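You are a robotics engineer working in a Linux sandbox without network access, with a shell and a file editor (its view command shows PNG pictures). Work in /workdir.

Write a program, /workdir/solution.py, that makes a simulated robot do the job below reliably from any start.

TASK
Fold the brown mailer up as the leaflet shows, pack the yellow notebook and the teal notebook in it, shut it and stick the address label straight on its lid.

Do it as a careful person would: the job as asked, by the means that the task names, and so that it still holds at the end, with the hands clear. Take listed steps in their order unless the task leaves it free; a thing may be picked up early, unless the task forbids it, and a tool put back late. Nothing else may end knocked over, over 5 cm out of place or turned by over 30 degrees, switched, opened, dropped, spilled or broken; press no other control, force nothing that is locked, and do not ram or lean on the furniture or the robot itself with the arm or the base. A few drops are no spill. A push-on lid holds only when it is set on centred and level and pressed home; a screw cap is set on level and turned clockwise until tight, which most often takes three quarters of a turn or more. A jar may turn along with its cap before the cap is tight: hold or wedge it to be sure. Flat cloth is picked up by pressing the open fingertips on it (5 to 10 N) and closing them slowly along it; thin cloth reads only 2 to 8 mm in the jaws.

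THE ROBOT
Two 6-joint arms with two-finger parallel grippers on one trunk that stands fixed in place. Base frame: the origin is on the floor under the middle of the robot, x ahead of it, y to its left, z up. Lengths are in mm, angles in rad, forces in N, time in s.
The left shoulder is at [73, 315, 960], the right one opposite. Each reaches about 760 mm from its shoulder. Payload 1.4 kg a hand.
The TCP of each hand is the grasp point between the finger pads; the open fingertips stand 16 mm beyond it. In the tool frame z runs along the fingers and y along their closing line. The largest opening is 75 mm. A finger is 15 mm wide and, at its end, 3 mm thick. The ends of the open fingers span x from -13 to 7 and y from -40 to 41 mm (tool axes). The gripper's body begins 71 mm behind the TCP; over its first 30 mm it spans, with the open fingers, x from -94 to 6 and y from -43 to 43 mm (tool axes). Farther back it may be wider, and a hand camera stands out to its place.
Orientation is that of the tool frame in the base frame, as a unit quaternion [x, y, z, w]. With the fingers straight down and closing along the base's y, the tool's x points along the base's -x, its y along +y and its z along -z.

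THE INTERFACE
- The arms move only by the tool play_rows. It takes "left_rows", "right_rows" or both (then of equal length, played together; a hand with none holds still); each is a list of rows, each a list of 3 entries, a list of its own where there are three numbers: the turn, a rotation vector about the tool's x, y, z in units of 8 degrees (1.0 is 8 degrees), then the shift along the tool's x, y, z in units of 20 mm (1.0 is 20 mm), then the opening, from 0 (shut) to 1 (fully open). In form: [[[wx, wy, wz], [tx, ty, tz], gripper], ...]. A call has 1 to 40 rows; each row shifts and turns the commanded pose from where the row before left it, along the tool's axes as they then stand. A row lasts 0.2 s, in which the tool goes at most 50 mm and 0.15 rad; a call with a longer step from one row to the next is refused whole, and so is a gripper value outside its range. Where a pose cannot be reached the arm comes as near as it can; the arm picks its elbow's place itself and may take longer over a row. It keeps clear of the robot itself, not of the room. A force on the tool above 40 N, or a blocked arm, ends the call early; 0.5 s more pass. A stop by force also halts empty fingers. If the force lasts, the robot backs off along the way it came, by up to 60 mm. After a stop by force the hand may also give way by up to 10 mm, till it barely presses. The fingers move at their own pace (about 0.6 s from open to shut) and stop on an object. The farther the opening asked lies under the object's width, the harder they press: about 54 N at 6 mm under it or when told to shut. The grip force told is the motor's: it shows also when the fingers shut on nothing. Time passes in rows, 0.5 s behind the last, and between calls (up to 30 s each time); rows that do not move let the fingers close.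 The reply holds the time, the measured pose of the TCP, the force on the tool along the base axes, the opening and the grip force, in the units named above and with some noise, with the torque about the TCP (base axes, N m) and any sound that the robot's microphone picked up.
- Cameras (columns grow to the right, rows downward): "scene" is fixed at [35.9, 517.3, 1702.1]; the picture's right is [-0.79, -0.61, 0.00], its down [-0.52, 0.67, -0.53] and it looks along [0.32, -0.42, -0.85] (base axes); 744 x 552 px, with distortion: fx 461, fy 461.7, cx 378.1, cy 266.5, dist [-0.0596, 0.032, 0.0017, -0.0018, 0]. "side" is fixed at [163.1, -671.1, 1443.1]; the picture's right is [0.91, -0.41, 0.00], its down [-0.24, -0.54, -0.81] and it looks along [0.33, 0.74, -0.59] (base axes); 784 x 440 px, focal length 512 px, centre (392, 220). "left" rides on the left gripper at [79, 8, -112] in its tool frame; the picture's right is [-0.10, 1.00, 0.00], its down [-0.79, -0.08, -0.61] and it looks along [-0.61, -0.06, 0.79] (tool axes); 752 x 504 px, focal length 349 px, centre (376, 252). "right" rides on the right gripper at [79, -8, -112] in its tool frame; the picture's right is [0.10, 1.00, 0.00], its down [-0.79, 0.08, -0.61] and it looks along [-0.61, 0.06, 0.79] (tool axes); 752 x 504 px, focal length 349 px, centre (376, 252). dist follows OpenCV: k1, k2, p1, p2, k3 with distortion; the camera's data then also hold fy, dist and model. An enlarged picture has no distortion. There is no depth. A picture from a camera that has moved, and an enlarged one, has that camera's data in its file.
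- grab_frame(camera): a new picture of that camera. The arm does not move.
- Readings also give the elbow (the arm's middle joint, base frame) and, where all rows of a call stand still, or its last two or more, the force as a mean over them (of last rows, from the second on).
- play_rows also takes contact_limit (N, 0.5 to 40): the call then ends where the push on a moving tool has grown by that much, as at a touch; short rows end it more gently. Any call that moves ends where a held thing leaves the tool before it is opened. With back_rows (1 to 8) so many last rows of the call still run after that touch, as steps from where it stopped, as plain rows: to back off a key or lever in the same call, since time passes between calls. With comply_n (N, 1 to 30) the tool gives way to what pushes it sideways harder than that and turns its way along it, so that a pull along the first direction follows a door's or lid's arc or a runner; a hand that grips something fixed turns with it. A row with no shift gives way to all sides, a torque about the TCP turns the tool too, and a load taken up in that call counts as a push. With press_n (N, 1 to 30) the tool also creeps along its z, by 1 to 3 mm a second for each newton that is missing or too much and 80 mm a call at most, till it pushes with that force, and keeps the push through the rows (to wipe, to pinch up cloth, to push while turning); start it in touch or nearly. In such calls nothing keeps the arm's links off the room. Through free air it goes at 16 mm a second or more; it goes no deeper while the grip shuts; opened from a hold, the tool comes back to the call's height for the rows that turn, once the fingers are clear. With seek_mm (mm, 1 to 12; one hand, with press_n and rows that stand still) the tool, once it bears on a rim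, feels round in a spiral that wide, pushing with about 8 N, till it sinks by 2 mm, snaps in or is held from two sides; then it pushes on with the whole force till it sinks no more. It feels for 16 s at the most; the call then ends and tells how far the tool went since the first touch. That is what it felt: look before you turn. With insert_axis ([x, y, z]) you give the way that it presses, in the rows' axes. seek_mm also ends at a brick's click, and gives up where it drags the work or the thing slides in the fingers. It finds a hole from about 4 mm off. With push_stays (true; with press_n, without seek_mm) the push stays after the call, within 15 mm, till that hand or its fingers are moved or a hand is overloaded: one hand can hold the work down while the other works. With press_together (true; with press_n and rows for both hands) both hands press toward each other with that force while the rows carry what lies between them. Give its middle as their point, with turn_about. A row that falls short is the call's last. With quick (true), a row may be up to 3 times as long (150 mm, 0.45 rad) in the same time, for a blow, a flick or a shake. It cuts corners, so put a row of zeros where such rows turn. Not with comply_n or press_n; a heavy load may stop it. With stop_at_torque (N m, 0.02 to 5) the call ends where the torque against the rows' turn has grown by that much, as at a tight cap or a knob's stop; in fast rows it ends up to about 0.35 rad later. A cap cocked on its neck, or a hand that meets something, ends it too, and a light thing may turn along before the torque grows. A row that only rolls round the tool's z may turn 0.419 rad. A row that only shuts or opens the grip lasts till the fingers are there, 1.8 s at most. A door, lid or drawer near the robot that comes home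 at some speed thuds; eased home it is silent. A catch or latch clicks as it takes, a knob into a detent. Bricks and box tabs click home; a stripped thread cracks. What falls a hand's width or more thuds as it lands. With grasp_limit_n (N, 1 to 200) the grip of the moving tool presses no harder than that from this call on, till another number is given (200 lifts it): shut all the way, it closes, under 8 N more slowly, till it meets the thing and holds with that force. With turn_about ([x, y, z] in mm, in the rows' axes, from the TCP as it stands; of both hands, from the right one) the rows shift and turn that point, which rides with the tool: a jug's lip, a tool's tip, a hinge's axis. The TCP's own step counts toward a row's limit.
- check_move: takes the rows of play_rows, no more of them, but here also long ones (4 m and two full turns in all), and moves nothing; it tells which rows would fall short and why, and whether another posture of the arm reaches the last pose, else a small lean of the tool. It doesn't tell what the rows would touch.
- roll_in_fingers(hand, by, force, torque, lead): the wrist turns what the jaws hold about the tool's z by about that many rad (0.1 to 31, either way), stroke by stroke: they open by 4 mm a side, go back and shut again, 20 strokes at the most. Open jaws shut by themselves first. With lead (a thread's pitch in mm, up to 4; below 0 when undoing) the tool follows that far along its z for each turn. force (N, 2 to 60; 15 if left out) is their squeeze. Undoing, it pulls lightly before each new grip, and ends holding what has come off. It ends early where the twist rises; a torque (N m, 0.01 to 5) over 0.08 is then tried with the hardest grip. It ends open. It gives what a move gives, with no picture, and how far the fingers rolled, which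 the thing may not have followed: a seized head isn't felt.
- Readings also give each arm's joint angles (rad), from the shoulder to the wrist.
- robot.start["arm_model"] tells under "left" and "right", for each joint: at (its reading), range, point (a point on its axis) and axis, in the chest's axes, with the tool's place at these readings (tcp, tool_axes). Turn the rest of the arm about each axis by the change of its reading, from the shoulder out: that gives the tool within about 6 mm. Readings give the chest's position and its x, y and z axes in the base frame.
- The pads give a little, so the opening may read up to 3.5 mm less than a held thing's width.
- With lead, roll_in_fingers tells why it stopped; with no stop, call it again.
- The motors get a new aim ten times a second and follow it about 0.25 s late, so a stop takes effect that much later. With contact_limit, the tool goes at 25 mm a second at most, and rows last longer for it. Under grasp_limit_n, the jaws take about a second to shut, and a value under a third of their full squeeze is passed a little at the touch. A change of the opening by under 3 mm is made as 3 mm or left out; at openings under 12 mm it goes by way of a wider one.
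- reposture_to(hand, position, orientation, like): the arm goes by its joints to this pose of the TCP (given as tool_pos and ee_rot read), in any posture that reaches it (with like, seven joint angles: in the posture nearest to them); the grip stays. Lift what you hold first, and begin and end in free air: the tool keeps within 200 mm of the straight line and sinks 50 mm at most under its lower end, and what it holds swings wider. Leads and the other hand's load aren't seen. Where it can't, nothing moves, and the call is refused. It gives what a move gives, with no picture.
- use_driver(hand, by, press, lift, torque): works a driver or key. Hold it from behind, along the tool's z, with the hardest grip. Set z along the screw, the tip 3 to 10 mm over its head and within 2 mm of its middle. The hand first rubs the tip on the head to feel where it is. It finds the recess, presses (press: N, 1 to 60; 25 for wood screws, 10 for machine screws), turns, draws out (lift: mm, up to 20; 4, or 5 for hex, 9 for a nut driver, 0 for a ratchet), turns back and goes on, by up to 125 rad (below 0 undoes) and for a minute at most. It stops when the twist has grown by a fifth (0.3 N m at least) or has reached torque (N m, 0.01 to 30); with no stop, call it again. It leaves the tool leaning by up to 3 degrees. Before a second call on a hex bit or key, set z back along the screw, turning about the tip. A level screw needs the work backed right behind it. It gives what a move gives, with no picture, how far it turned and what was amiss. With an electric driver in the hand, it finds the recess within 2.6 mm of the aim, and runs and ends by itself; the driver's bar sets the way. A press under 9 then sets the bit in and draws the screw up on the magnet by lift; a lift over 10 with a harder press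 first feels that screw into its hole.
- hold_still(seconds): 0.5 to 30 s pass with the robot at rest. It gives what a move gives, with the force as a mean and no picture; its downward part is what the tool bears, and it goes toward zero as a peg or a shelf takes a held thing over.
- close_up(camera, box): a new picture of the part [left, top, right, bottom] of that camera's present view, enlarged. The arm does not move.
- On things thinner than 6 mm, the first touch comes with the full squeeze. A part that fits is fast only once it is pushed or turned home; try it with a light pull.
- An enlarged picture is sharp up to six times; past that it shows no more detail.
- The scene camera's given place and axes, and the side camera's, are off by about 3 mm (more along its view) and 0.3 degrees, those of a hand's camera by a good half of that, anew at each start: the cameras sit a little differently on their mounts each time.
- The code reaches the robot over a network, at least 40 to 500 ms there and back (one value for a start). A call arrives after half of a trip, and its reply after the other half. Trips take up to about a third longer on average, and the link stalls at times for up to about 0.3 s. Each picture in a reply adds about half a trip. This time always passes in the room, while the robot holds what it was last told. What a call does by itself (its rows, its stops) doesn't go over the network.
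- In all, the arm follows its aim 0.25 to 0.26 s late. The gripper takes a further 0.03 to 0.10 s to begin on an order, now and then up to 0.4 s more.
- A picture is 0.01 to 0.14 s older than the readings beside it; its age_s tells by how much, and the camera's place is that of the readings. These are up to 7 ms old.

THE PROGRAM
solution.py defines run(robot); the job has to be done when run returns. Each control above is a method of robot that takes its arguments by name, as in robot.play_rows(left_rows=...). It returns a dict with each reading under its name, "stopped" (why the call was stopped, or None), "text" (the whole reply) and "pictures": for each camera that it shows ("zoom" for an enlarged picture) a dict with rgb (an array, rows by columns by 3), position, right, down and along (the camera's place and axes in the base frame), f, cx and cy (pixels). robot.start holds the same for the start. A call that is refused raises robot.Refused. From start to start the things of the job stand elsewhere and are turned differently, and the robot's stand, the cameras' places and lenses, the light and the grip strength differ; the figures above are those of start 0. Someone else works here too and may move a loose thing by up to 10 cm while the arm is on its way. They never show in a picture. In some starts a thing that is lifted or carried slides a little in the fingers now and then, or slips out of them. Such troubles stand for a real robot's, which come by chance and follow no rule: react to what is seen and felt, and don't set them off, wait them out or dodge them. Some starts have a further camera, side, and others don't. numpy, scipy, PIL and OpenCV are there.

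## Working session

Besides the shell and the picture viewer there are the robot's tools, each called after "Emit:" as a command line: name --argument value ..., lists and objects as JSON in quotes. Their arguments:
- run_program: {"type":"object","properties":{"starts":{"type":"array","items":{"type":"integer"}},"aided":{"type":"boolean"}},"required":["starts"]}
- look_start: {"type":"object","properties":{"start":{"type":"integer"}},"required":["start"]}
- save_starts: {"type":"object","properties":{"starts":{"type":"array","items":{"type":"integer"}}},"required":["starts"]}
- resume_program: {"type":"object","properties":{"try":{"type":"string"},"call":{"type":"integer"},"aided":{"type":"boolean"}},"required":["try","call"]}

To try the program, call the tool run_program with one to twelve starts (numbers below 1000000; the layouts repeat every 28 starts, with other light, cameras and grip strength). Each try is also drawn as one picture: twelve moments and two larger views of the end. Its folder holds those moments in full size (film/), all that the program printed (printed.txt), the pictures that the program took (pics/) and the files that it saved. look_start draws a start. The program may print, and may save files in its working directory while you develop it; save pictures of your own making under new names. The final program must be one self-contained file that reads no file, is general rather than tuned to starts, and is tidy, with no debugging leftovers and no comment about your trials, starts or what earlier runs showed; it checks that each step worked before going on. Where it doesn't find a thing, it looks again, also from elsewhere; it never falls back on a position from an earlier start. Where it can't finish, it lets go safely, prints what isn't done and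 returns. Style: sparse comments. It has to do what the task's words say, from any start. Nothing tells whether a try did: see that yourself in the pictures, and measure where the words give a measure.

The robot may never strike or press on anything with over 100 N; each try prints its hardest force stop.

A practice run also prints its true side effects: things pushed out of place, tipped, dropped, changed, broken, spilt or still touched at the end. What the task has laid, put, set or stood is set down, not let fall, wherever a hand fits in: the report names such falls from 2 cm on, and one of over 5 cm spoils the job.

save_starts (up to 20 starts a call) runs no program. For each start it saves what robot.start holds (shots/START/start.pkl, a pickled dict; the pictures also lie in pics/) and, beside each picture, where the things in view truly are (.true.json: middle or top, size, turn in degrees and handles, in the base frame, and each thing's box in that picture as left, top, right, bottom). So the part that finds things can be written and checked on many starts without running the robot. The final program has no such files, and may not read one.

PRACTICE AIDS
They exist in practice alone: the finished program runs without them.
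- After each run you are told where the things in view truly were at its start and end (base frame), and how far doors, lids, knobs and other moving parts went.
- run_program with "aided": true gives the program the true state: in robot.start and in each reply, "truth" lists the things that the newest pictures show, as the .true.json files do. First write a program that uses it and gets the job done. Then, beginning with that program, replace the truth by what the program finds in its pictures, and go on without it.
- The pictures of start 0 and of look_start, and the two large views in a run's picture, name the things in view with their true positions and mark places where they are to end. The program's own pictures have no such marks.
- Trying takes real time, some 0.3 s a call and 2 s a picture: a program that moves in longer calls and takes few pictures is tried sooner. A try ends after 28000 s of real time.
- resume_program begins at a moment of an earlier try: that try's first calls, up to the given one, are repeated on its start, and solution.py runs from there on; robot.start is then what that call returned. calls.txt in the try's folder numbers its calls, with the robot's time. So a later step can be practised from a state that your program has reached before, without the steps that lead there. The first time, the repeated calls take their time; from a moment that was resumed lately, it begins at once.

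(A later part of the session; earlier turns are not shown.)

```bash
cd /workdir; cat bench.py
```

```text
BOOK = block((-73, 73), (-4, 4), (-47, 47))
HOLDER = block((-60, 60), (-52, 52), (-1.5, 32))
FEEDER = [block((-60, 60), (-9, 99), (-1.5, 73.5)), block((-50, 50), (-19, -9), (63.5, 73.5))]
LABEL = block((-30, 30), (-42.5, 42.5), (-1, 1))
SLOTS = {'teal': np.array([0, -28, 53.5]), 'yellow': np.array([0, 28, 53.5])}
FRONT, BACK, SIDE = pose(rot(Z * np.pi), -62.5 * Y), pose(None, 62.5 * Y), pose(rot(-Z * np.pi / 2), 98.2 * X)
NOBODY = ([], [])


def at(R, p, tip=TIP):
    """The tool pose with orientation R that has a point of the tool at p."""
    return pose(R, np.asarray(p, float) - R @ np.asarray(tip, float))


def up(height):
    return pose(None, height * Z)


def tool(toward, lean, camera):
    """Fingers leaning from straight down toward a bearing, the camera at another bearing (degrees)."""
    a, t, c = np.radians([toward, lean, camera])
    return rot(t * np.array([np.sin(a), -np.cos(a), 0])) @ aim(-Z, [np.cos(c), np.sin(c), 0])


def standing(R, p, opening=0.0):
    """Like at, with the lowest point of the fingers at the height of p."""
    T = at(R, p)
    return up(p[2] - lowest([(f, T @ pose(None, [0, s * 37.5 * opening, 0])) for s in (1, -1) for f in FINGERS[s]])) @ T


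def station(frame, T, opening=0.0, push=0 * Z):
    """A tool pose with its opening and push, given in a frame that may be a mirror image."""
    return frame @ T @ np.diag([1, np.sign(np.linalg.det(frame)), 1, 1]), opening, frame[:3, :3] @ push


def radial(angle):
    """Along a flap folded by an angle about the x axis, and square to it in the way it folds."""
    c, s = np.cos(np.radians(angle)), np.sin(np.radians(angle))
    return np.array([0, c, s]), np.array([0, -s, c])


class Routes:
    """The cheapest ways along which the mailer can slide, on a grid of x, y and yaw."""
    NEXT = np.stack(np.mgrid[-1:2, -1:2, -1:2], -1)
    LENGTHS = np.linalg.norm(NEXT * [15, 15, 26], axis=-1)

    def __init__(self, angles, things, rim, depth, x):
        self.grid = np.stack(np.meshgrid(x + np.arange(-90, 181, 15), np.arange(-345, 346, 15), np.arange(0, 360, 10), indexing='ij'), -1)
        self.outline = np.vstack([apply(T, CUT[name][0]) for name, T in panel_poses(np.eye(4), angles).items()])[::4]
        self.rim, free = rim, np.zeros((400, 250), np.uint8)
        free[:, 30:int(depth / 4)] = 1
        for parts in things:
            cv2.fillConvexPoly(free, cv2.convexHull(np.int32(corners(parts)[:, :2] / 4 + [0, 200])), 0)
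        self.room = 4 * (cv2.distanceTransform(free, cv2.DIST_L2, 5) - cv2.distanceTransform(1 - free, cv2.DIST_L2, 5))
        self.tolls = np.array([self.toll(row) for row in self.grid])
        self.tolls[[0, -1]] = self.tolls[:, [0, -1]] = 1e4

    def toll(self, places):
        """What it costs to come near other things or the table's edge."""
        P = (places[..., :1] + 1j * places[..., 1:2]) + np.exp(1j * np.radians(places[..., 2:])) * (self.outline[:, 0] + 1j * self.outline[:, 1])
        room = self.room[np.clip(P.imag / 4 + 200, 0, 399).astype(int), np.clip(P.real / 4, 0, 249).astype(int)].min(-1)
        overhang = self.rim + 68 - np.minimum(P.real.mean(-1) + 15, places[..., 0])
        return (np.maximum(35 - room, 0) / 6) ** 2 + 20 * np.maximum(5 - room, 0) + (np.maximum(overhang, 0) / 4) ** 2

    def spread(self, place):
        self.costs = np.full(self.tolls.shape, 1e7)
        self.costs.flat[np.linalg.norm(apart(self.grid, place), axis=-1).argmin()] = 0
        for _ in range(60):
            self.costs = np.minimum(self.costs, self.tolls + grey_erosion(self.costs, structure=-self.LENGTHS, mode='wrap'))

    def way_to(self, cell):
        """The poses that lead to a cell, without the start."""
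        way = []
        while self.costs[cell] > 0:
            way.insert(0, placed(self.grid[cell]))
            cells = (cell + self.NEXT.reshape(-1, 3)) % self.costs.shape
            cell = tuple(cells[np.argmin(self.costs[tuple(cells.T)] + np.where(self.LENGTHS > 0, self.LENGTHS, 1e7).ravel())])
        return way


def placed(place):
    return flat_pose(*place[:2], np.radians(place[2]))


def apart(places, place):
    d = places - np.asarray(place, float)
    d[..., 2] = np.degrees(wrap(np.radians(d[..., 2])))
    return d


class Bench:
    """Knows where things stand, and slides the mailer to where the hands have room."""
    FINE = np.r_[0.7, 0.7, 0.5, [1.5] * (len(NAMES) - 1)]

    def __init__(self, robot):
        self.rig = Mover(robot)
        self.eyes = Eyes(self.rig)
        self.B, self.angles, self.loose, self.locked = None, dict.fromkeys(NAMES[1:], 0.0), {}, []
        self.holder, self.feeder, self.waiting = None, None, list(SLOTS)
        self.depth, self.wary = 630.0, False

    def survey(self):
        rig, eyes = self.rig, self.eyes
        self.B, views = eyes.calibrate()
        self.update()
        views += [eyes.shoot(c) for c in eyes.offsets]
        for hand in HANDS:
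            views.append(eyes.scan(hand))
            rig.park(hand)
        self.find_holder(views)
        self.find_feeder(views)
        self.depth = max(self.depth, corners(rig.things['mailer'])[:, 0].max() + 10)
        rig.floor, rig.rim = TABLE, table_edge(views)
        rig.depth = max(self.depth + 25, self.holder[0, 3] + 125, self.feeder[0, 3] + 60)

    def find(self, what, marks, T, views=(), normal=Z):
        """Looks at a thing from new places until two pictures agree on where it is; T is where it was last seen."""
        yaws, fresh = np.arange(0, 360, 6) if T is None else np.degrees(yaw_of(T)) + np.arange(-48, 49, 6), []
        T = locate(views, marks, yaws)[1] if T is None else T
        for attempt in range(8):
            hand = HANDS[attempt % 2 if attempt in (3, 4) else int(T[1, 3] < 0)]
            self.rig.park(other(hand))
            fresh.append(self.eyes.scan(hand, views) if attempt in (3, 4) else self.eyes.regard(hand, T, marks, fresh, normal))
            if attempt:
                T = polish(fresh, marks, locate([*views, *fresh], marks, yaws)[1], (2, 1))[1]
                self.found(what, T, [likeness([v], marks, T) for v in fresh])  #DEV
                if likeness(fresh[-2:], marks, T) > 0.9:
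                    return T
        raise Stuck(f'the {what} is not in sight')

    def find_holder(self, views=()):
        marks = [mark for colour in self.waiting for mark in book_marks(colour, SLOTS[colour][1])]
        self.holder = self.find('notebook holder', marks, self.holder, views, unit(Y + Z))
        self.stock()

    def stock(self, without=None):
        self.rig.things['holder'] = [(HOLDER, self.holder)] + [(BOOK, self.holder @ pose(None, SLOTS[c])) for c in self.waiting if c != without]

    def find_feeder(self, views=()):
        self.feeder = self.find('label', FEEDER_MARKS, self.feeder, views)
        self.rig.things['feeder'] = [(part, self.feeder) for part in FEEDER]

    def update(self):
        coming = {name: middle for name, (_, middle, _) in self.loose.items()}
        self.rig.things['mailer'] = card_solids(self.B, self.angles) + (card_solids(self.B, {**self.angles, **coming}) if coming else [])

    def expect(self, **outcomes):
        """Notes the lowest, likeliest and highest angle at which creases will rest after the coming move."""
        self.loose.update(outcomes)
        self.update()

    def tracker(self, views, B, shift, ranges):
        fast = [name + tag for tag in self.locked for name in ('fear', 'bear', 'outer', 'top', 'inner')]
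        covered = [name for name in fast if 'ear' in name] + (['wingL', 'wingR', 'tuck'] if self.angles['lid'] > 60 else [])
        sigma = [0.3 if name in fast + covered else np.ptp(ranges[name]) / 2 if name in ranges else 3 for name in NAMES[1:]]
        return Tracker(views, Tracker.pack(B, self.angles), np.r_[shift, shift, shift / 2, sigma], covered)

    def track(self, views, shift, ranges):
        """The best fit to some views, with its quality; a poor one is tried again from a rough search."""
        fits = []
        for widened in range(3):
            B = self.B
            if widened:
                B = locate(views, mailer_marks(self.angles), np.degrees(yaw_of(B)) + np.arange(-44, 45, 4), B[:2, 3], 140)[1]
            if widened == 2:
                ranges = {name: (-30, 130) for name in NAMES[1:] if name[-1] not in self.locked or 'wing' in name}
            tracker = self.tracker(views, B, shift, ranges)
            fits.append((tracker.search(ranges) - 0.04 * widened, tracker))
            if max(quality for quality, _ in fits) > (0.72, 0.55, 0)[widened]:
                break
        return max(fits, key=lambda fit: fit[0])

    def look(self, hands=HANDS, shift=6.0):
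        """Measures the mailer; each picture is taken from where it tells the most."""
        eyes, ranges = self.eyes, {name: (low, high) for name, (low, _, high) in self.loose.items()}
        self.angles.update({name: middle for name, (_, middle, _) in self.loose.items()})
        tracker, views = self.tracker([], self.B, shift, ranges), []
        middle = corners(card_solids(self.B, self.angles)).mean(0)
        wanted = [0, 1, 2] + [NAMES.index(name) + 2 for name in ranges]
        worth = lambda view: -0.5 * np.log(tracker.foresee(view)[1] + self.FINE ** 2) @ np.where(np.isin(np.arange(len(self.FINE)), wanted), 1, 0.3)
        for attempt in range(5):
            views = views[-2:] + [eyes.peek(hands, middle, worth, views)]
            if not attempt:
                count, camera = max([(0, '')] + [(tracker.foresee(eyes.preview(c))[0], c) for c in eyes.offsets])
                views += [eyes.shoot(camera, middle, 280)] if count > 50 else []
            quality, fit = self.track(views, shift, ranges)
            sure = np.all(np.diag(fit.spread)[wanted] < 6 * self.FINE[wanted] ** 2) and len(views) > 1
            self.looked(quality, fit, views, sure)  #DEV
            if quality > (0.6 if attempt < 3 else 0.45) and (sure or attempt):
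                self.B, angles = fit.unpack(fit.state)
                self.angles.update(angles)
                self.loose = {}
                return self.update()
            tracker = fit if quality > 0.6 else tracker
        raise Stuck('the mailer is not in sight')

    def approach(self, hand, T, opening):
        """Goes to a pose near the mailer, and makes sure that it has not been moved meanwhile."""
        self.rig.travel(hand, T, opening, rest=2)
        if self.wary and not self.loose:
            self.wary, tracker = False, self.tracker([self.eyes.shoot(hand)], self.B, 2.0, {})
            tracker.fit((5, 4, 3))
            self.glanced(tracker)  #DEV
            if tracker.found.sum() < 0.4 * (tracker.sought.sum() - 30):
                raise Stuck('the mailer has been moved')

    def put(self, hand, T, opening, force):
        self.approach(hand, up(30) @ T, opening)
        self.rig.go(hand, (up(4) @ T, opening, 0 * Z), (T, opening, -force * Z), step=10)

    def lift(self, hand, height=60):
        T = self.rig[hand].true()
        self.rig.go(hand, (T, None, 0 * Z), up(height) @ T, step=15)

    def frame(self, side):
        return self.B @ np.diag([side, 1., 1, 1])

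    def settle(self, *options, shun=()):
        """Slides the mailer until the hands have room. Each option is (y, yaw, stations): the place liked best, and
        the (hands, station) that must be possible for the mailer as it stands. Returns the number of the one reached."""
        rig, x, before, known = self.rig, max(400, self.rig.rim + 72), inv(self.B), {}
        routes = Routes(self.angles, [rig.things['holder'], rig.things['feeder'], *shun], rig.rim, self.depth, x)

        def dislike(k, places):
            return 2 * routes.toll(places) + np.abs(apart(places, [x, *options[k][:2]])) @ [1 / 3, 1 / 8, 1 / 1.5]

        def cramp(k, place):
            if (k, *place) not in known:
                D = placed(place) @ before
                rooms = [max(rig.clearance(h, (D @ T, opening, D[:3, :3] @ push), NOBODY, [], 16) for h in hands) for hands, (T, opening, push) in options[k][2]]
                known[(k, *place)] = sum((16 - room) ** 2 / 4 for room in rooms)
            return known[(k, *place)]

        dislikes = np.array([[dislike(k, row) for row in routes.grid] for k in range(len(options))])
        for _ in range(12):
            here = Tracker.pack(self.B, self.angles)[:3]
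            stay, option = min((dislike(k, here) + cramp(k, here), k) for k in range(len(options)))
            routes.spread(here)
            costs, best, goal = dislikes + 0.04 * routes.costs, stay - 10, None
            for i in np.argsort(costs, axis=None)[:400]:
                k, *cell = np.unravel_index(i, costs.shape)
                if costs.flat[i] >= best:
                    break
                cost = costs.flat[i] + cramp(k, routes.grid[tuple(cell)])
                if cost < best:
                    best, goal = cost, tuple(cell)
            print('settle', here, round(stay), '->', goal and routes.grid[goal], round(best), len(known))  #DEV
            if goal is None:
                break
            way = routes.way_to(goal) or [placed(routes.grid[goal])]
            self.carry(way) if self.angles['front'] > 70 and self.angles['lid'] < 30 else self.drag(way[:5][-1])
        return option

    def drag(self, goal):
        """Slides the mailer toward a pose with two fingertips on it; it follows them only in part."""
        rig, options, force = self.rig, [], 10
        way = [blend(self.B, goal, s) for s in np.linspace(0, 1.25, 6)]
        height = 49.5 if self.angles['lid'] > 60 else 1.5
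        for hand in HANDS:
            for x, y, camera in np.ndindex(3, 6 if self.angles['back'] < 3 else 2, 12):
                T = standing(tool(0, 0, 30 * camera), [40 * x - 40, 40 * y - 20, height], 1.0)
                slack = np.minimum.accumulate([min(rig[hand].slack(B @ T), ((B @ T)[0, 3] - rig.rim - 30) / 100) for B in way])
                n = int(np.sum(slack >= 0.1))
                if n > 1:
                    options.append((n + min(slack[n - 1], 0.4) - np.hypot(40 * x - 40, 40 * y - 60) / 400, n, hand, T))
        for _, n, hand, T in sorted(options, key=lambda option: -option[0]):
            moments = [((B @ T, 1, -force * Z), NOBODY, card_solids(B, self.angles, ['floor']) if self.angles['back'] > 60 > self.angles['lid'] else []) for B in way[:n]]
            if all(rig.clearance(hand, *moment) > 6 for moment in moments):
                break
        else:
            raise Stuck('no hand reaches the mailer')
        rig.park(other(hand))
        self.put(hand, self.B @ T, 1, force)
        stations = []
        for A, B in zip(way, way[1:n]):
            move, turn = (B @ T - A @ T)[:3, 3], 37 * abs(wrap(yaw_of(B) - yaw_of(A)))
            stations.append((B @ T, 1, force * (0.45 * move / np.hypot(np.linalg.norm(move), turn) - Z)))
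        rig.go(hand, *stations, step=14, turn=0.1, rest=2)
        self.note('dragged', hand)  #DEV
        self.B = blend(self.B, way[n - 1], 0.72)
        self.update()
        self.lift(hand, 35)
        self.look([hand], 15)

    def carry(self, way):
        """Takes the mailer by its front wall and slides it along as much of a way as one grip allows."""
        rig, angle = self.rig, self.angles['front']
        way = [self.B] + [way[i] for i in np.unique(np.round(np.linspace(-1, len(way) - 1, 6)[1:]).clip(0).astype(int))]
        grip = lambda x, slant, camera, lean: FRONT @ at(rot(X * np.radians(angle - 90 + lean)) @ tool(0, slant, 180 * (camera > 0)), x * X + 24 * radial(angle + lean)[0])
        for n in range(len(way), 1, -1):
            moments = [(B, rise, card_solids(B, self.angles, ['front'])) for B, rise in [(way[n - 1], 38), (way[0], 38)] + [(B, 0) for B in way[:n]]]
            with contextlib.suppress(Stuck):
                hand, found = rig.either(lambda *x: [((up(rise) @ B @ grip(*x), 0.3, 0 * Z), card) for B, rise, card in moments], [0, 0, 0, 12], [55, 25, 50, 10])
                break
        else:
            raise Stuck('no hand reaches the front wall')
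        T = grip(*found)
        self.approach(hand, up(38) @ self.B @ T, 0.5)
        rig.go(hand, self.B @ T)
        rig.jaws(hand, 0, grasp_limit_n=20)
        self.note('gripped', hand)  #DEV
        rig.go(hand, *[B @ T for B in way[1:n]], step=18, rest=2)
        self.B = way[n - 1]
        self.update()
        rig.jaws(hand, 0.5, grasp_limit_n=200)
        rig.go(hand, up(38) @ self.B @ T)
        self.look([hand])
```

```bash
cd /workdir; cat fold.py
```

```text
def bearing(angle, inward, forward):
    along, square = radial(angle)
    return forward * square - inward * along


def pusher(angle, length, depth, lean, camera=0, x=0.0, slant=0.0, width=0.0):
    """The leading finger behind a flap that is folded about the x axis, reaching in under its edge by depth."""
    along, square = radial(angle)
    gape = np.radians(max(0, 83 - lean - angle))
    p = x * X + (length - depth * np.cos(gape)) * along - (1.5 + depth * np.sin(gape)) * square
    R = rot(-X * np.radians(lean)) @ tool(180, slant, camera)
    T = at(R, p, [0, -(2.5 + width / 2) * np.sign(R[1, 1]), 16])
    return up(max(0, -1.5 - lowest([(FINGERS[s][0], T) for s in (1, -1)]))) @ T


def against(name, P, T):
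    """T moved square to a panel at P until the shut fingers touch its outer face."""
    points = apply(inv(P) @ T, np.vstack([TIP] + [f.points for s in (1, -1) for f in FINGERS[s][:2]]))
    near = CARD[name].distance(points * [1, 1, 0]) < 0
    return pose(None, P[:3, 2] * (-1.5 - points[near | (np.arange(len(points)) == 0), 2].max())) @ T


class Folder(Bench):
    """Folds the walls. Moves are laid out for side 1; for side -1 they are mirrored."""
    # Where the holding hand presses: x, y, bearing of its lean, lean, bearing of its camera; their leeway; its push.
    HOLDS = {'back': ([10, -32, 100, 46, 10], [30, 5, 25, 10, 30], [0, 2, -21]),
             'front': ([50, 10, 200, 22, 0], [35, 20, 90, 20, 80], [0, -4.5, -24]),
             'side': ([-50, -20, 35, 25, 305], [20, 20, 50, 12, 45], [2.5, 0, -18]),
             'lid': ([-42, -10, 55, 34, 290], [15, 15, 35, 14, 45], [2.5, 1, -13])}
    EARS = {'bear': [135, 28, 212, 0.1], 'fear': [130, 22, 208, 0.3]}

    def press(self, side, kind, spot=None):
        x, y, *turn = self.HOLDS[kind][0] if spot is None else spot
        return station(self.frame(side), standing(tool(*turn), [x, y, 15.5 if kind == 'lid' else 1.5]), 0, np.array(self.HOLDS[kind][2]))

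    def hold(self, hand, way, best, spread, mates):
        """Presses shut fingers down at way(numbers), clear of the other arm's coming postures and of the card that goes with each."""
        now = self.rig.bodies(other(hand))
        make = lambda *x: [(way(x), *mate) for mate in mates] + [((up(30) @ way(x)[0], 0, 0 * Z), now, [])]
        found = way(self.rig.choose(hand, make, best, spread))
        self.put(hand, found[0], 0, -found[2][2])
        self.rig.go(hand, found)

    def hold_down(self, hand, side, kind, mates):
        self.hold(hand, lambda spot: self.press(side, kind, spot), *self.HOLDS[kind][:2], mates)

    def card(self, *skip, **angles):
        """The card to keep clear of; the upright lid may be pushed back a little."""
        return card_solids(self.B, {**self.angles, 'back': min(self.angles['back'], 78), **angles}, skip)

    def seen_from(self, side):
        swap = str.maketrans('LR', 'RL') if side < 0 else {}
        return {name.translate(swap): angle for name, angle in self.angles.items()}

    def edge(self, frame, panel, point):
        """Angle and distance of a point of a panel, seen from the crease of a frame."""
        p = apply(inv(frame) @ panel_poses(self.B, self.angles)[panel], point)
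        return np.degrees(np.arctan2(p[2], p[1])), np.hypot(*p[1:])

    def touch(self, side, name, point, R, force=0, rise=0, **angles):
        """The station at which shut fingers push on the outer face of a panel."""
        P = panel_poses(np.eye(4), {**self.seen_from(side), **angles})[name]
        T = against(name, P, at(R, apply(P, [*point, -1.5])))
        return station(self.frame(side), up(rise) @ T, 0, force * P[:3, 2])

    def sweep(self, hand, frame, way, angle, end, force, most, step=16):
        """Pushes a flap round its crease, harder as the finger lags; way(angle, force) is the station there."""
        arm = self.rig[hand]
        for _ in range(int((end - angle) / step) + 5):
            target = min(angle + step, end)
            self.rig.go(hand, way(target, force), step=8)
            goal, tip = (apply(inv(frame) @ T, TIP) for T in (arm.goal, arm.bent()))
            lag = np.degrees(wrap(np.arctan2(goal[2], goal[1]) - np.arctan2(tip[2], tip[1])))
            self.note(f'sweep {target:.0f} lag {lag:.0f} rho {np.hypot(*tip[1:]):.0f}/{np.hypot(*goal[1:]):.0f} R {force:.1f}')  #DEV
            angle, force = target - lag, np.clip(force + 0.002 * lag * np.hypot(*goal[1:]), 0, most)
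            if target == end and lag < 3:
                break

    def pry_way(self, frame, length, x, slant=0.0):
        """Stations at which the pad of an open finger bears on the cut edge of a flap."""
        def way(angle, force=0, inward=0, away=0 * Z):
            along, square = radial(angle)
            T = at(rot(-X * np.radians(8)) @ tool(180, slant, 0), x * X + length * along - 1.5 * square + away, TIP - 37.5 * Y)
            return station(frame, T, 1, bearing(angle, inward, force))
        return way

    def pry(self, hand, side, way, tops, force):
        """Lifts a flat flap by friction: a little, so that the pad can get below its edge, then far enough to leave a set."""
        rig = self.rig
        rig.travel(hand, way(0, 0, 0, [0, 8, 25])[0], 1)
        rig[hand].tip = TIP - 37.5 * side * Y
        for top in tops:
            rig.go(hand, way(0, 0, 0, [0, 8, 4]), way(0, -5, 0, [0, 8, 0]), step=7, rest=1)
            rig.go(hand, way(0, -4, 3, [0, 8, 0]), *[way(0, -4, 7.5)] * 2, way(0, -4, 6.5), way(0, 0, 6.5), step=5, rest=1)
            arc = np.linspace(0, top, int(top / 6) + 1)[1:]
            rig.go(hand, *[way(angle, force * min(1, angle / 15), np.interp(angle, [16, 28], [6.5, 3.5])) for angle in arc], step=10, rest=8)
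            self.note('pried', hand)  #DEV
            rig.go(hand, way(0.4 * top, 0, 2), way(0.4 * top), way(0.4 * top, 0, 0, [0, 12, 0]), step=14)
        rig.go(hand, way(0.4 * top, 0, 0, [0, 12, 30]), step=14)
        rig[hand].tip = TIP

    def pinch_way(self, side, x, tilt, width=60, force=22, inward=0):
        T = at(tool(-90, tilt, 0), [x, 0.5 * width - 77, 1.5], TIP - width / 2 * Y)
        return station(self.frame(side), T, width / 75, inward * Y - force * Z)

    def back_way(self, side, length=212.5, first=10):
        def way(angle, force, inward=0, away=0 * Z):
            T = pusher(angle, length, np.interp(angle, [60, 85, 105, 130], [first, 40, 75, 174]), np.interp(angle, [0, 30, 90], [10, 20, 35]), 0, 20)
            return station(self.frame(side) @ BACK, pose(None, away) @ T, 0, bearing(angle, inward, force))
        return way

    def front_way(self, side, depth=10):
        def way(angle, force, away=0 * Z):
            T = pusher(angle, 48, np.interp(angle, [60, 90], [depth, 10]), np.interp(angle, [20, 140], [18, 30]), 180, 40, -10)
            return station(self.frame(side) @ FRONT, pose(None, away) @ T, 0, bearing(angle, 0 if np.any(away) else np.interp(angle, [25, 60], [5, 0]), force))
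        return way

    def lay_crosswise(self):
        """Lays the mailer with its lid toward one arm and its front toward the other; returns the side that this makes."""
        options = []
        for side in (1, -1):
            near, far, back, front = [HANDS[side < 0]], [HANDS[side > 0]], self.back_way(side), self.front_way(side)
            stations = [(far, self.pry_way(self.frame(side) @ BACK, 212.5, 20)(0)), (far, back(10, 0, 0, [0, 18, 0])), (far, back(50, 2)),
                        (far, back(105, 2)), (far, back(155, 10)), (near, self.press(side, 'back')), (near, front(20, 0, [0, 12, 0])),
                        (near, front(150, 7)), (far, self.press(side, 'front')), (HANDS, self.pinch_way(side, 40, 28))]
            options.append((105 * side, 90 + 80 * side, stations))
        return (1, -1)[self.settle(*options)]

    def pry_front(self):
        """One finger stands on the floor while the other squeezes the wall's edge and tips it up."""
        rig, side = self.rig, self.lay_crosswise()
        card = self.card('floor', 'front', 'outerL', 'outerR', 'fearL', 'fearR') if self.angles['back'] > 30 else []
        hand, (x, top) = rig.either(lambda x, top: [(self.pinch_way(side, x, tilt), card) for tilt in (0, top)], [50, 28], [28, 4])
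        way = lambda *rest: self.pinch_way(side, x, *rest)
        self.approach(hand, up(25) @ way(-3, 75)[0], 1)
        self.expect(front=(-3, 20, 45))
        rig[hand].tip = TIP - 22 * side * Y
        rig.go(hand, (up(4) @ way(-3, 75)[0], 1, 0 * Z), way(-3, 75, 22, 4), step=10)
        rig.jaws(hand, 0.7, grasp_limit_n=19)
        rig[hand].tip = TIP - 45 * side * Y
        T, _, push = way(top, 66, 21, 4)
        rig.go(hand, (T, 0.7, push), turn=0.065)
        self.note(f"pried {rig.reply[hand + '_grasp_force']}", hand)  #DEV
        rig.go(hand, way(top, 75, 0), up(18) @ way(top, 75)[0], up(50) @ way(-3, 75)[0], grasp_limit_n=200)
        rig[hand].tip = TIP

    def fold_back(self):
        """Sweeps the lid up and over, and holds the back wall bent past upright, since it springs back."""
        rig, side = self.rig, self.lay_crosswise()
        hand, way = HANDS[side > 0], self.back_way(side)
        rig.park(other(hand))
        rig.travel(hand, way(self.angles['back'], 0, 0, [0, 20, 110])[0], 1)
        mates = [(rig.bodies(hand, way(angle, force)), self.card('floor', back=min(angle, 143))) for angle, force in ((155, 10), (110, 2))]
        self.hold_down(other(hand), side, 'back', mates)
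        for attempt in range(5):
            frame = self.frame(side) @ BACK
            start, length = self.edge(frame, 'tuck', [0, 275, 0])
            if start > 3:
                break
            if attempt == 4:
                raise Stuck('the lid does not come up')
            self.expect(back=(-3, 6, 20), lid=(-4, 3, 15))
            self.pry(hand, side, self.pry_way(frame, 212.5, 20), (10, 36), 1.3)
            self.look([hand])
        way = self.back_way(side, length, np.clip(length * np.sin(np.radians(start)) - 3, 4, 18))
        rig.travel(hand, way(start, 0, 0, [0, 18, 30])[0], 0)
        self.expect(back=(0, 86, 100), lid=(-8, 5, 70), bearL=(-45, -10, 10), bearR=(-45, -10, 10))
        rig.go(hand, way(start, 0, 0, [0, 18, 0]), way(start, 0), step=10)
        self.note('under', hand, other(hand))  #DEV
        self.sweep(hand, frame, way, start, 105, 1.3, 2.4, step=20)
        rig.go(hand, *[way(angle, force, 0.7 * force) for angle, force in ((110, 1.9), (117, 2.6), (124, 3.8), (130, 5.5))], step=10, rest=1)
        self.sweep(hand, frame, way, 130, 155, 6, 12, step=12)
        rig.wait(10)
        self.note('over', hand, other(hand))  #DEV
        rig.go(hand, way(130, 3), *[way(angle, 0) for angle in (118, 105, 90)], way(90, 0, 0, [0, 30, 60]), step=16)
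        self.lift(other(hand))

    def fold_front(self):
        if self.angles['front'] < 10:
            return self.pry_front()
        rig, side = self.rig, self.lay_crosswise()
        hand, start = HANDS[side < 0], self.angles['front']
        way = self.front_way(side, np.clip(48 * np.sin(np.radians(start)) - 3, 4, 12))
        rig.park(other(hand))
        rig.travel(hand, way(start, 0, [0, 40, 70])[0], 0)
        mates = [(rig.bodies(hand, way(angle, 7)), self.card('floor', 'outerL', 'outerR', front=angle)) for angle in (150, 20, 50, 90, 130)]
        self.hold_down(other(hand), side, 'front', mates)
        rig.travel(hand, way(start, 0, [0, 12, 20])[0], 0)
        self.expect(front=(0, 86, 100), fearL=(-45, -10, 10), fearR=(-45, -10, 10))
        rig.go(hand, way(start, 0, [0, 12, 0]), way(start, 0), step=5)
        self.note('touch', hand, other(hand))  #DEV
        self.sweep(hand, self.frame(side) @ FRONT, way, start, 155, 5, 12)
        rig.wait(8)
        self.note('over', hand, other(hand))  #DEV
        rig.go(hand, way(130, 3), way(105, 0), way(82, 0), way(82, 0, [0, 15, 40]), step=15)
        self.lift(other(hand))

    def ear_way(self, side, name, toward, lean, camera, turn):
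        sign = 1 if name == 'bear' else -1
        return lambda angle, *push: self.touch(side, name + 'R', (135, 86 * sign), tool(toward, lean, camera - sign * turn * angle), *push, **{name + 'R': angle})

    def flap_way(self, side, first=10):
        def way(angle, force, away=0 * Z):
            width = np.interp(angle, [50, 90], [0, 52])
            lean, slant = np.interp(angle, [10, 40, 90, 160], [14, 20, 20, 0]), np.interp(angle, [10, 70], [12, 33])
            T = pusher(angle, 101, np.interp(angle, [50, 90], [first, 15]), lean, 0, np.interp(angle, [10, 80], [30, 4]), slant, width)
            return station(self.frame(side) @ SIDE, pose(None, away) @ T, width / 75, bearing(angle, 0, force))
        return way

    def roll_way(self, side, angle, force, outward=0, away=0 * Z):
        T = pusher(angle, 53, np.interp(angle, [90, 180], [13, 16]), np.interp(angle, [90, 160], [20, 0]), 0, 4, 33, 52)
        return station(self.frame(side) @ SIDE @ up(48), pose(None, away) @ T, 52 / 75, bearing(angle, outward, force))

    def wipe_way(self, side, height, force=0, inner=None, tilt=0.0):
        inner, outer = inner or np.interp(height, [30, 52], [-26, -35]), np.interp(height, [36, 45], [3, 15]) + 0.6 * tilt
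        T = at(rot(X * np.radians(tilt)) @ tool(180, 33, 0), [4, (inner + outer) / 2, height])
        return station(self.frame(side) @ SIDE, T, (outer - inner) / 75, -force * Z - np.interp(height, [25, 45], [0, 1]) * Y)

    def fold_side(self, side):
        """Turns a side's ears in, raises its wall and rolls it over them, while the other hand holds the floor."""
        rig, hand, tag = self.rig, HANDS[side > 0], 'LR'[side > 0]
        rolling = lambda: [self.roll_way(side, 185, 5), self.wipe_way(side, 12, 5), self.roll_way(side, 120, 5), self.wipe_way(side, 12, 3, -9, 15)]
        stations = [self.pry_way(self.frame(side) @ SIDE, 101, 40, 8)(0, -4, 6.5, [0, 8, 0]), self.flap_way(side)(10, 0, [0, 15, 0]), *rolling()[:2]]
        stations += [self.ear_way(side, name, *best)(angle, 1.5) for name, best in self.EARS.items() for angle in (-20, 148)]
        self.settle((15 * side, -90, [([hand], s) for s in stations] + [([other(hand)], self.press(side, 'side'))]))
        rig.clear()
        mate, ears = rig.bodies(other(hand), self.press(side, 'side')), {}
        for name, best in self.EARS.items():
            card = self.card(name + tag, 'floor', back=self.angles['back'])
            make = lambda *x: [(self.ear_way(side, name, *x)(angle, 1.5), mate, card) for angle in (148, self.angles[name + tag] - 20, 40, 100)]
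            if self.angles['outer' + tag] < 30:
                ears[name] = rig.choose(hand, make, best, [25, 9, 16, 0.2])
        stations = rolling() + [self.ear_way(side, name, *x)(angle, 1.5) for name, x in ears.items() for angle in (148, 90)]
        card = self.card('floor', back=self.angles['back']) + ([] if self.locked else self.card('floor', back=92, lid=self.angles['lid'] + 8))
        self.hold_down(other(hand), side, 'side', [(rig.bodies(hand, s), card) for s in stations])
        for attempt in range(5):
            low = [name for name in ears if self.angles[name + tag] < 75]
            if low and attempt > 2:
                raise Stuck('an ear does not stay in')
            for name in low:
                self.fold_ear(hand, name + tag, self.ear_way(side, name, *ears[name]))
            if not low:
                if self.locked or not ears or min(self.angles['front'], self.angles['back']) > 84 - attempt / 2:
                    break
                self.straighten(side)
            self.look([hand])
        self.raise_side(side)
        self.lock_side(side)
        self.lift(other(hand), 70)

    def fold_ear(self, hand, name, way):
        rig, behind = self.rig, self.angles[name] - 20
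        rig.travel(hand, way(behind, 0, 45)[0], 0)
        wall = PANELS[name][0]
        self.expect(**{name: (-30, 85, 115), wall: tuple(self.angles[wall] + np.array([-12, -3, 5]))})
        rig.go(hand, way(behind), *[way(angle, 1.1) for angle in np.linspace(behind + 20, 145, 10)], step=9, rest=1)
        rig.wait(5)
        self.note('ear', hand)  #DEV
        rig.go(hand, way(125, 0.5), way(100, 0), way(100, 0, 55), step=15)

    def straighten(self, side):
        """Pushes the long walls upright, so that their ears don't stand in the way of the side wall."""
        rig, hand, now = self.rig, HANDS[side > 0], self.angles
        mate = rig.bodies(other(hand))
        for wall, name, point, before, after, force in (
                ('front', 'front', (62, -99), dict(front=now['front'] - 16), dict(front=91), 3.5),
                ('back', 'tuck', (55, 262), dict(back=now['back'] - 5), dict(back=92, lid=now['lid'] + 8), 0.8)):
            if now[wall] > 86:
                continue
            way = lambda R, *push, **angles: self.touch(side, name, point, R, *push, **angles)
            moments = ((0, 30, before), (force, 0, after), (0, 0, before))
            make = lambda *x: [(way(tool(*x), *push, **angles), mate, card_solids(self.B, {**now, **angles}, [name])) for *push, angles in moments]
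            R = tool(*rig.choose(hand, make, [90, 20, 240], [70, 20, 80]))
            rig.travel(hand, way(R, 0, 30, **before)[0], 0)
            self.expect(**{wall: (now[wall] - 5, 87, 95)})
            rig.go(hand, way(R, **before), way(R, force, **after), step=7, rest=4)
            self.note('straight', hand)  #DEV
            rig.go(hand, way(R, **before), way(R, 0, 30, **before), step=10)

    def raise_side(self, side):
        rig, hand, tag = self.rig, HANDS[side > 0], 'LR'[side > 0]
        for attempt in range(5):
            frame = self.frame(side) @ SIDE
            start, _ = self.edge(frame, 'inner' + tag, [199.2 * side, 0, 0])
            if start > 5:
                break
            if attempt == 4:
                raise Stuck('a side flap does not come up')
            self.expect(**{'outer' + tag: (-3, 10, 28)})
            self.pry(hand, side, self.pry_way(frame, 101, 40, 8), (14, 38), 1.7)
            self.look([hand])
        outcome = {'outer' + tag: (0, 89, 95), 'top' + tag: (0, 80, 100), 'inner' + tag: (0, 95, 115)}
        if self.angles['top' + tag] + self.angles['inner' + tag] > 45:  # a flap that is already curled is met lower down
            rig.travel(hand, *self.roll_way(side, 165, 0, 0, [0, 100, 25])[:2])
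            self.expect(**outcome)
            rig.go(hand, self.roll_way(side, 165, 0, 0, [0, 100, -4]), self.roll_way(side, 165, 1, 2, [0, 30, -4]), step=8)
        else:
            way = self.flap_way(side, np.clip(101 * np.sin(np.radians(start)) - 3, 4, 15))
            rig.travel(hand, *way(start, 0, [0, 15, 30])[:2])
            self.expect(**outcome)
            rig.go(hand, way(start, 0, [0, 15, 0]), way(start, 0), step=10)
            self.note('under', hand, other(hand))  #DEV
            self.sweep(hand, frame, way, start, 90, 1.8, 4, step=20)
            rig.go(hand, *[self.roll_way(side, *moment) for moment in ((90, 2), (120, 2.7), (150, 3))], step=7)
        rig.go(hand, self.roll_way(side, 170, 3, -0.5), self.roll_way(side, 180, 3, -1), step=7, rest=1)
        self.note('rolled', hand)  #DEV

    def lock_side(self, side):
        """Wipes the inner wall down, and pinches and tilts the double wall until its tabs click."""
        rig, hand, tag, clicks = self.rig, HANDS[side > 0], 'LR'[side > 0], self.rig.clicks
        rig.go(hand, *[self.wipe_way(side, height, 3) for height in (52, 44, 34, 22, 12)], self.wipe_way(side, 12, 1), step=6, rest=1)
        self.note('wiped', hand)  #DEV
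        rig.jaws(hand, 0, grasp_limit_n=25)
        for tilt, force in ((0, 0), (0, -3), (6, 0), (12, 5), (12, 12), (17, 3), (20, 10)):
            rig.go(hand, (self.wipe_way(side, 12, 0, -9, tilt)[0], 0, -force * Z), rest=3)
            self.note(f'tilt {tilt} {force}', hand)  #DEV
            if rig.clicks > clicks and tilt >= 12:
                break
        rig.go(hand, (self.wipe_way(side, 12, 0, -9)[0], 0, 0 * Z))
        rig.jaws(hand, 0.5, grasp_limit_n=200)
        ridge = lambda height, force=0: station(self.frame(side) @ SIDE, standing(tool(180, 33, 0), [4, -3.4, height]), 0, -force * Z)
        rig.go(hand, ridge(62)[0], step=14)
        rig.jaws(hand, 0)
        rig.go(hand, ridge(50), ridge(49.5, 14), rest=8)
        self.note('ridge', hand)  #DEV
        rig.go(hand, ridge(50), ridge(100), step=15)
        if rig.clicks > clicks:
            self.locked.append(tag)
            self.loose = {}
            self.angles.update({name + tag: angle for name, angle in dict(fear=89.5, bear=89.5, outer=89.4, top=86.5, inner=92.7).items()})
            self.expect(front=(80, 89, 95), back=(80, 89, 95))
```

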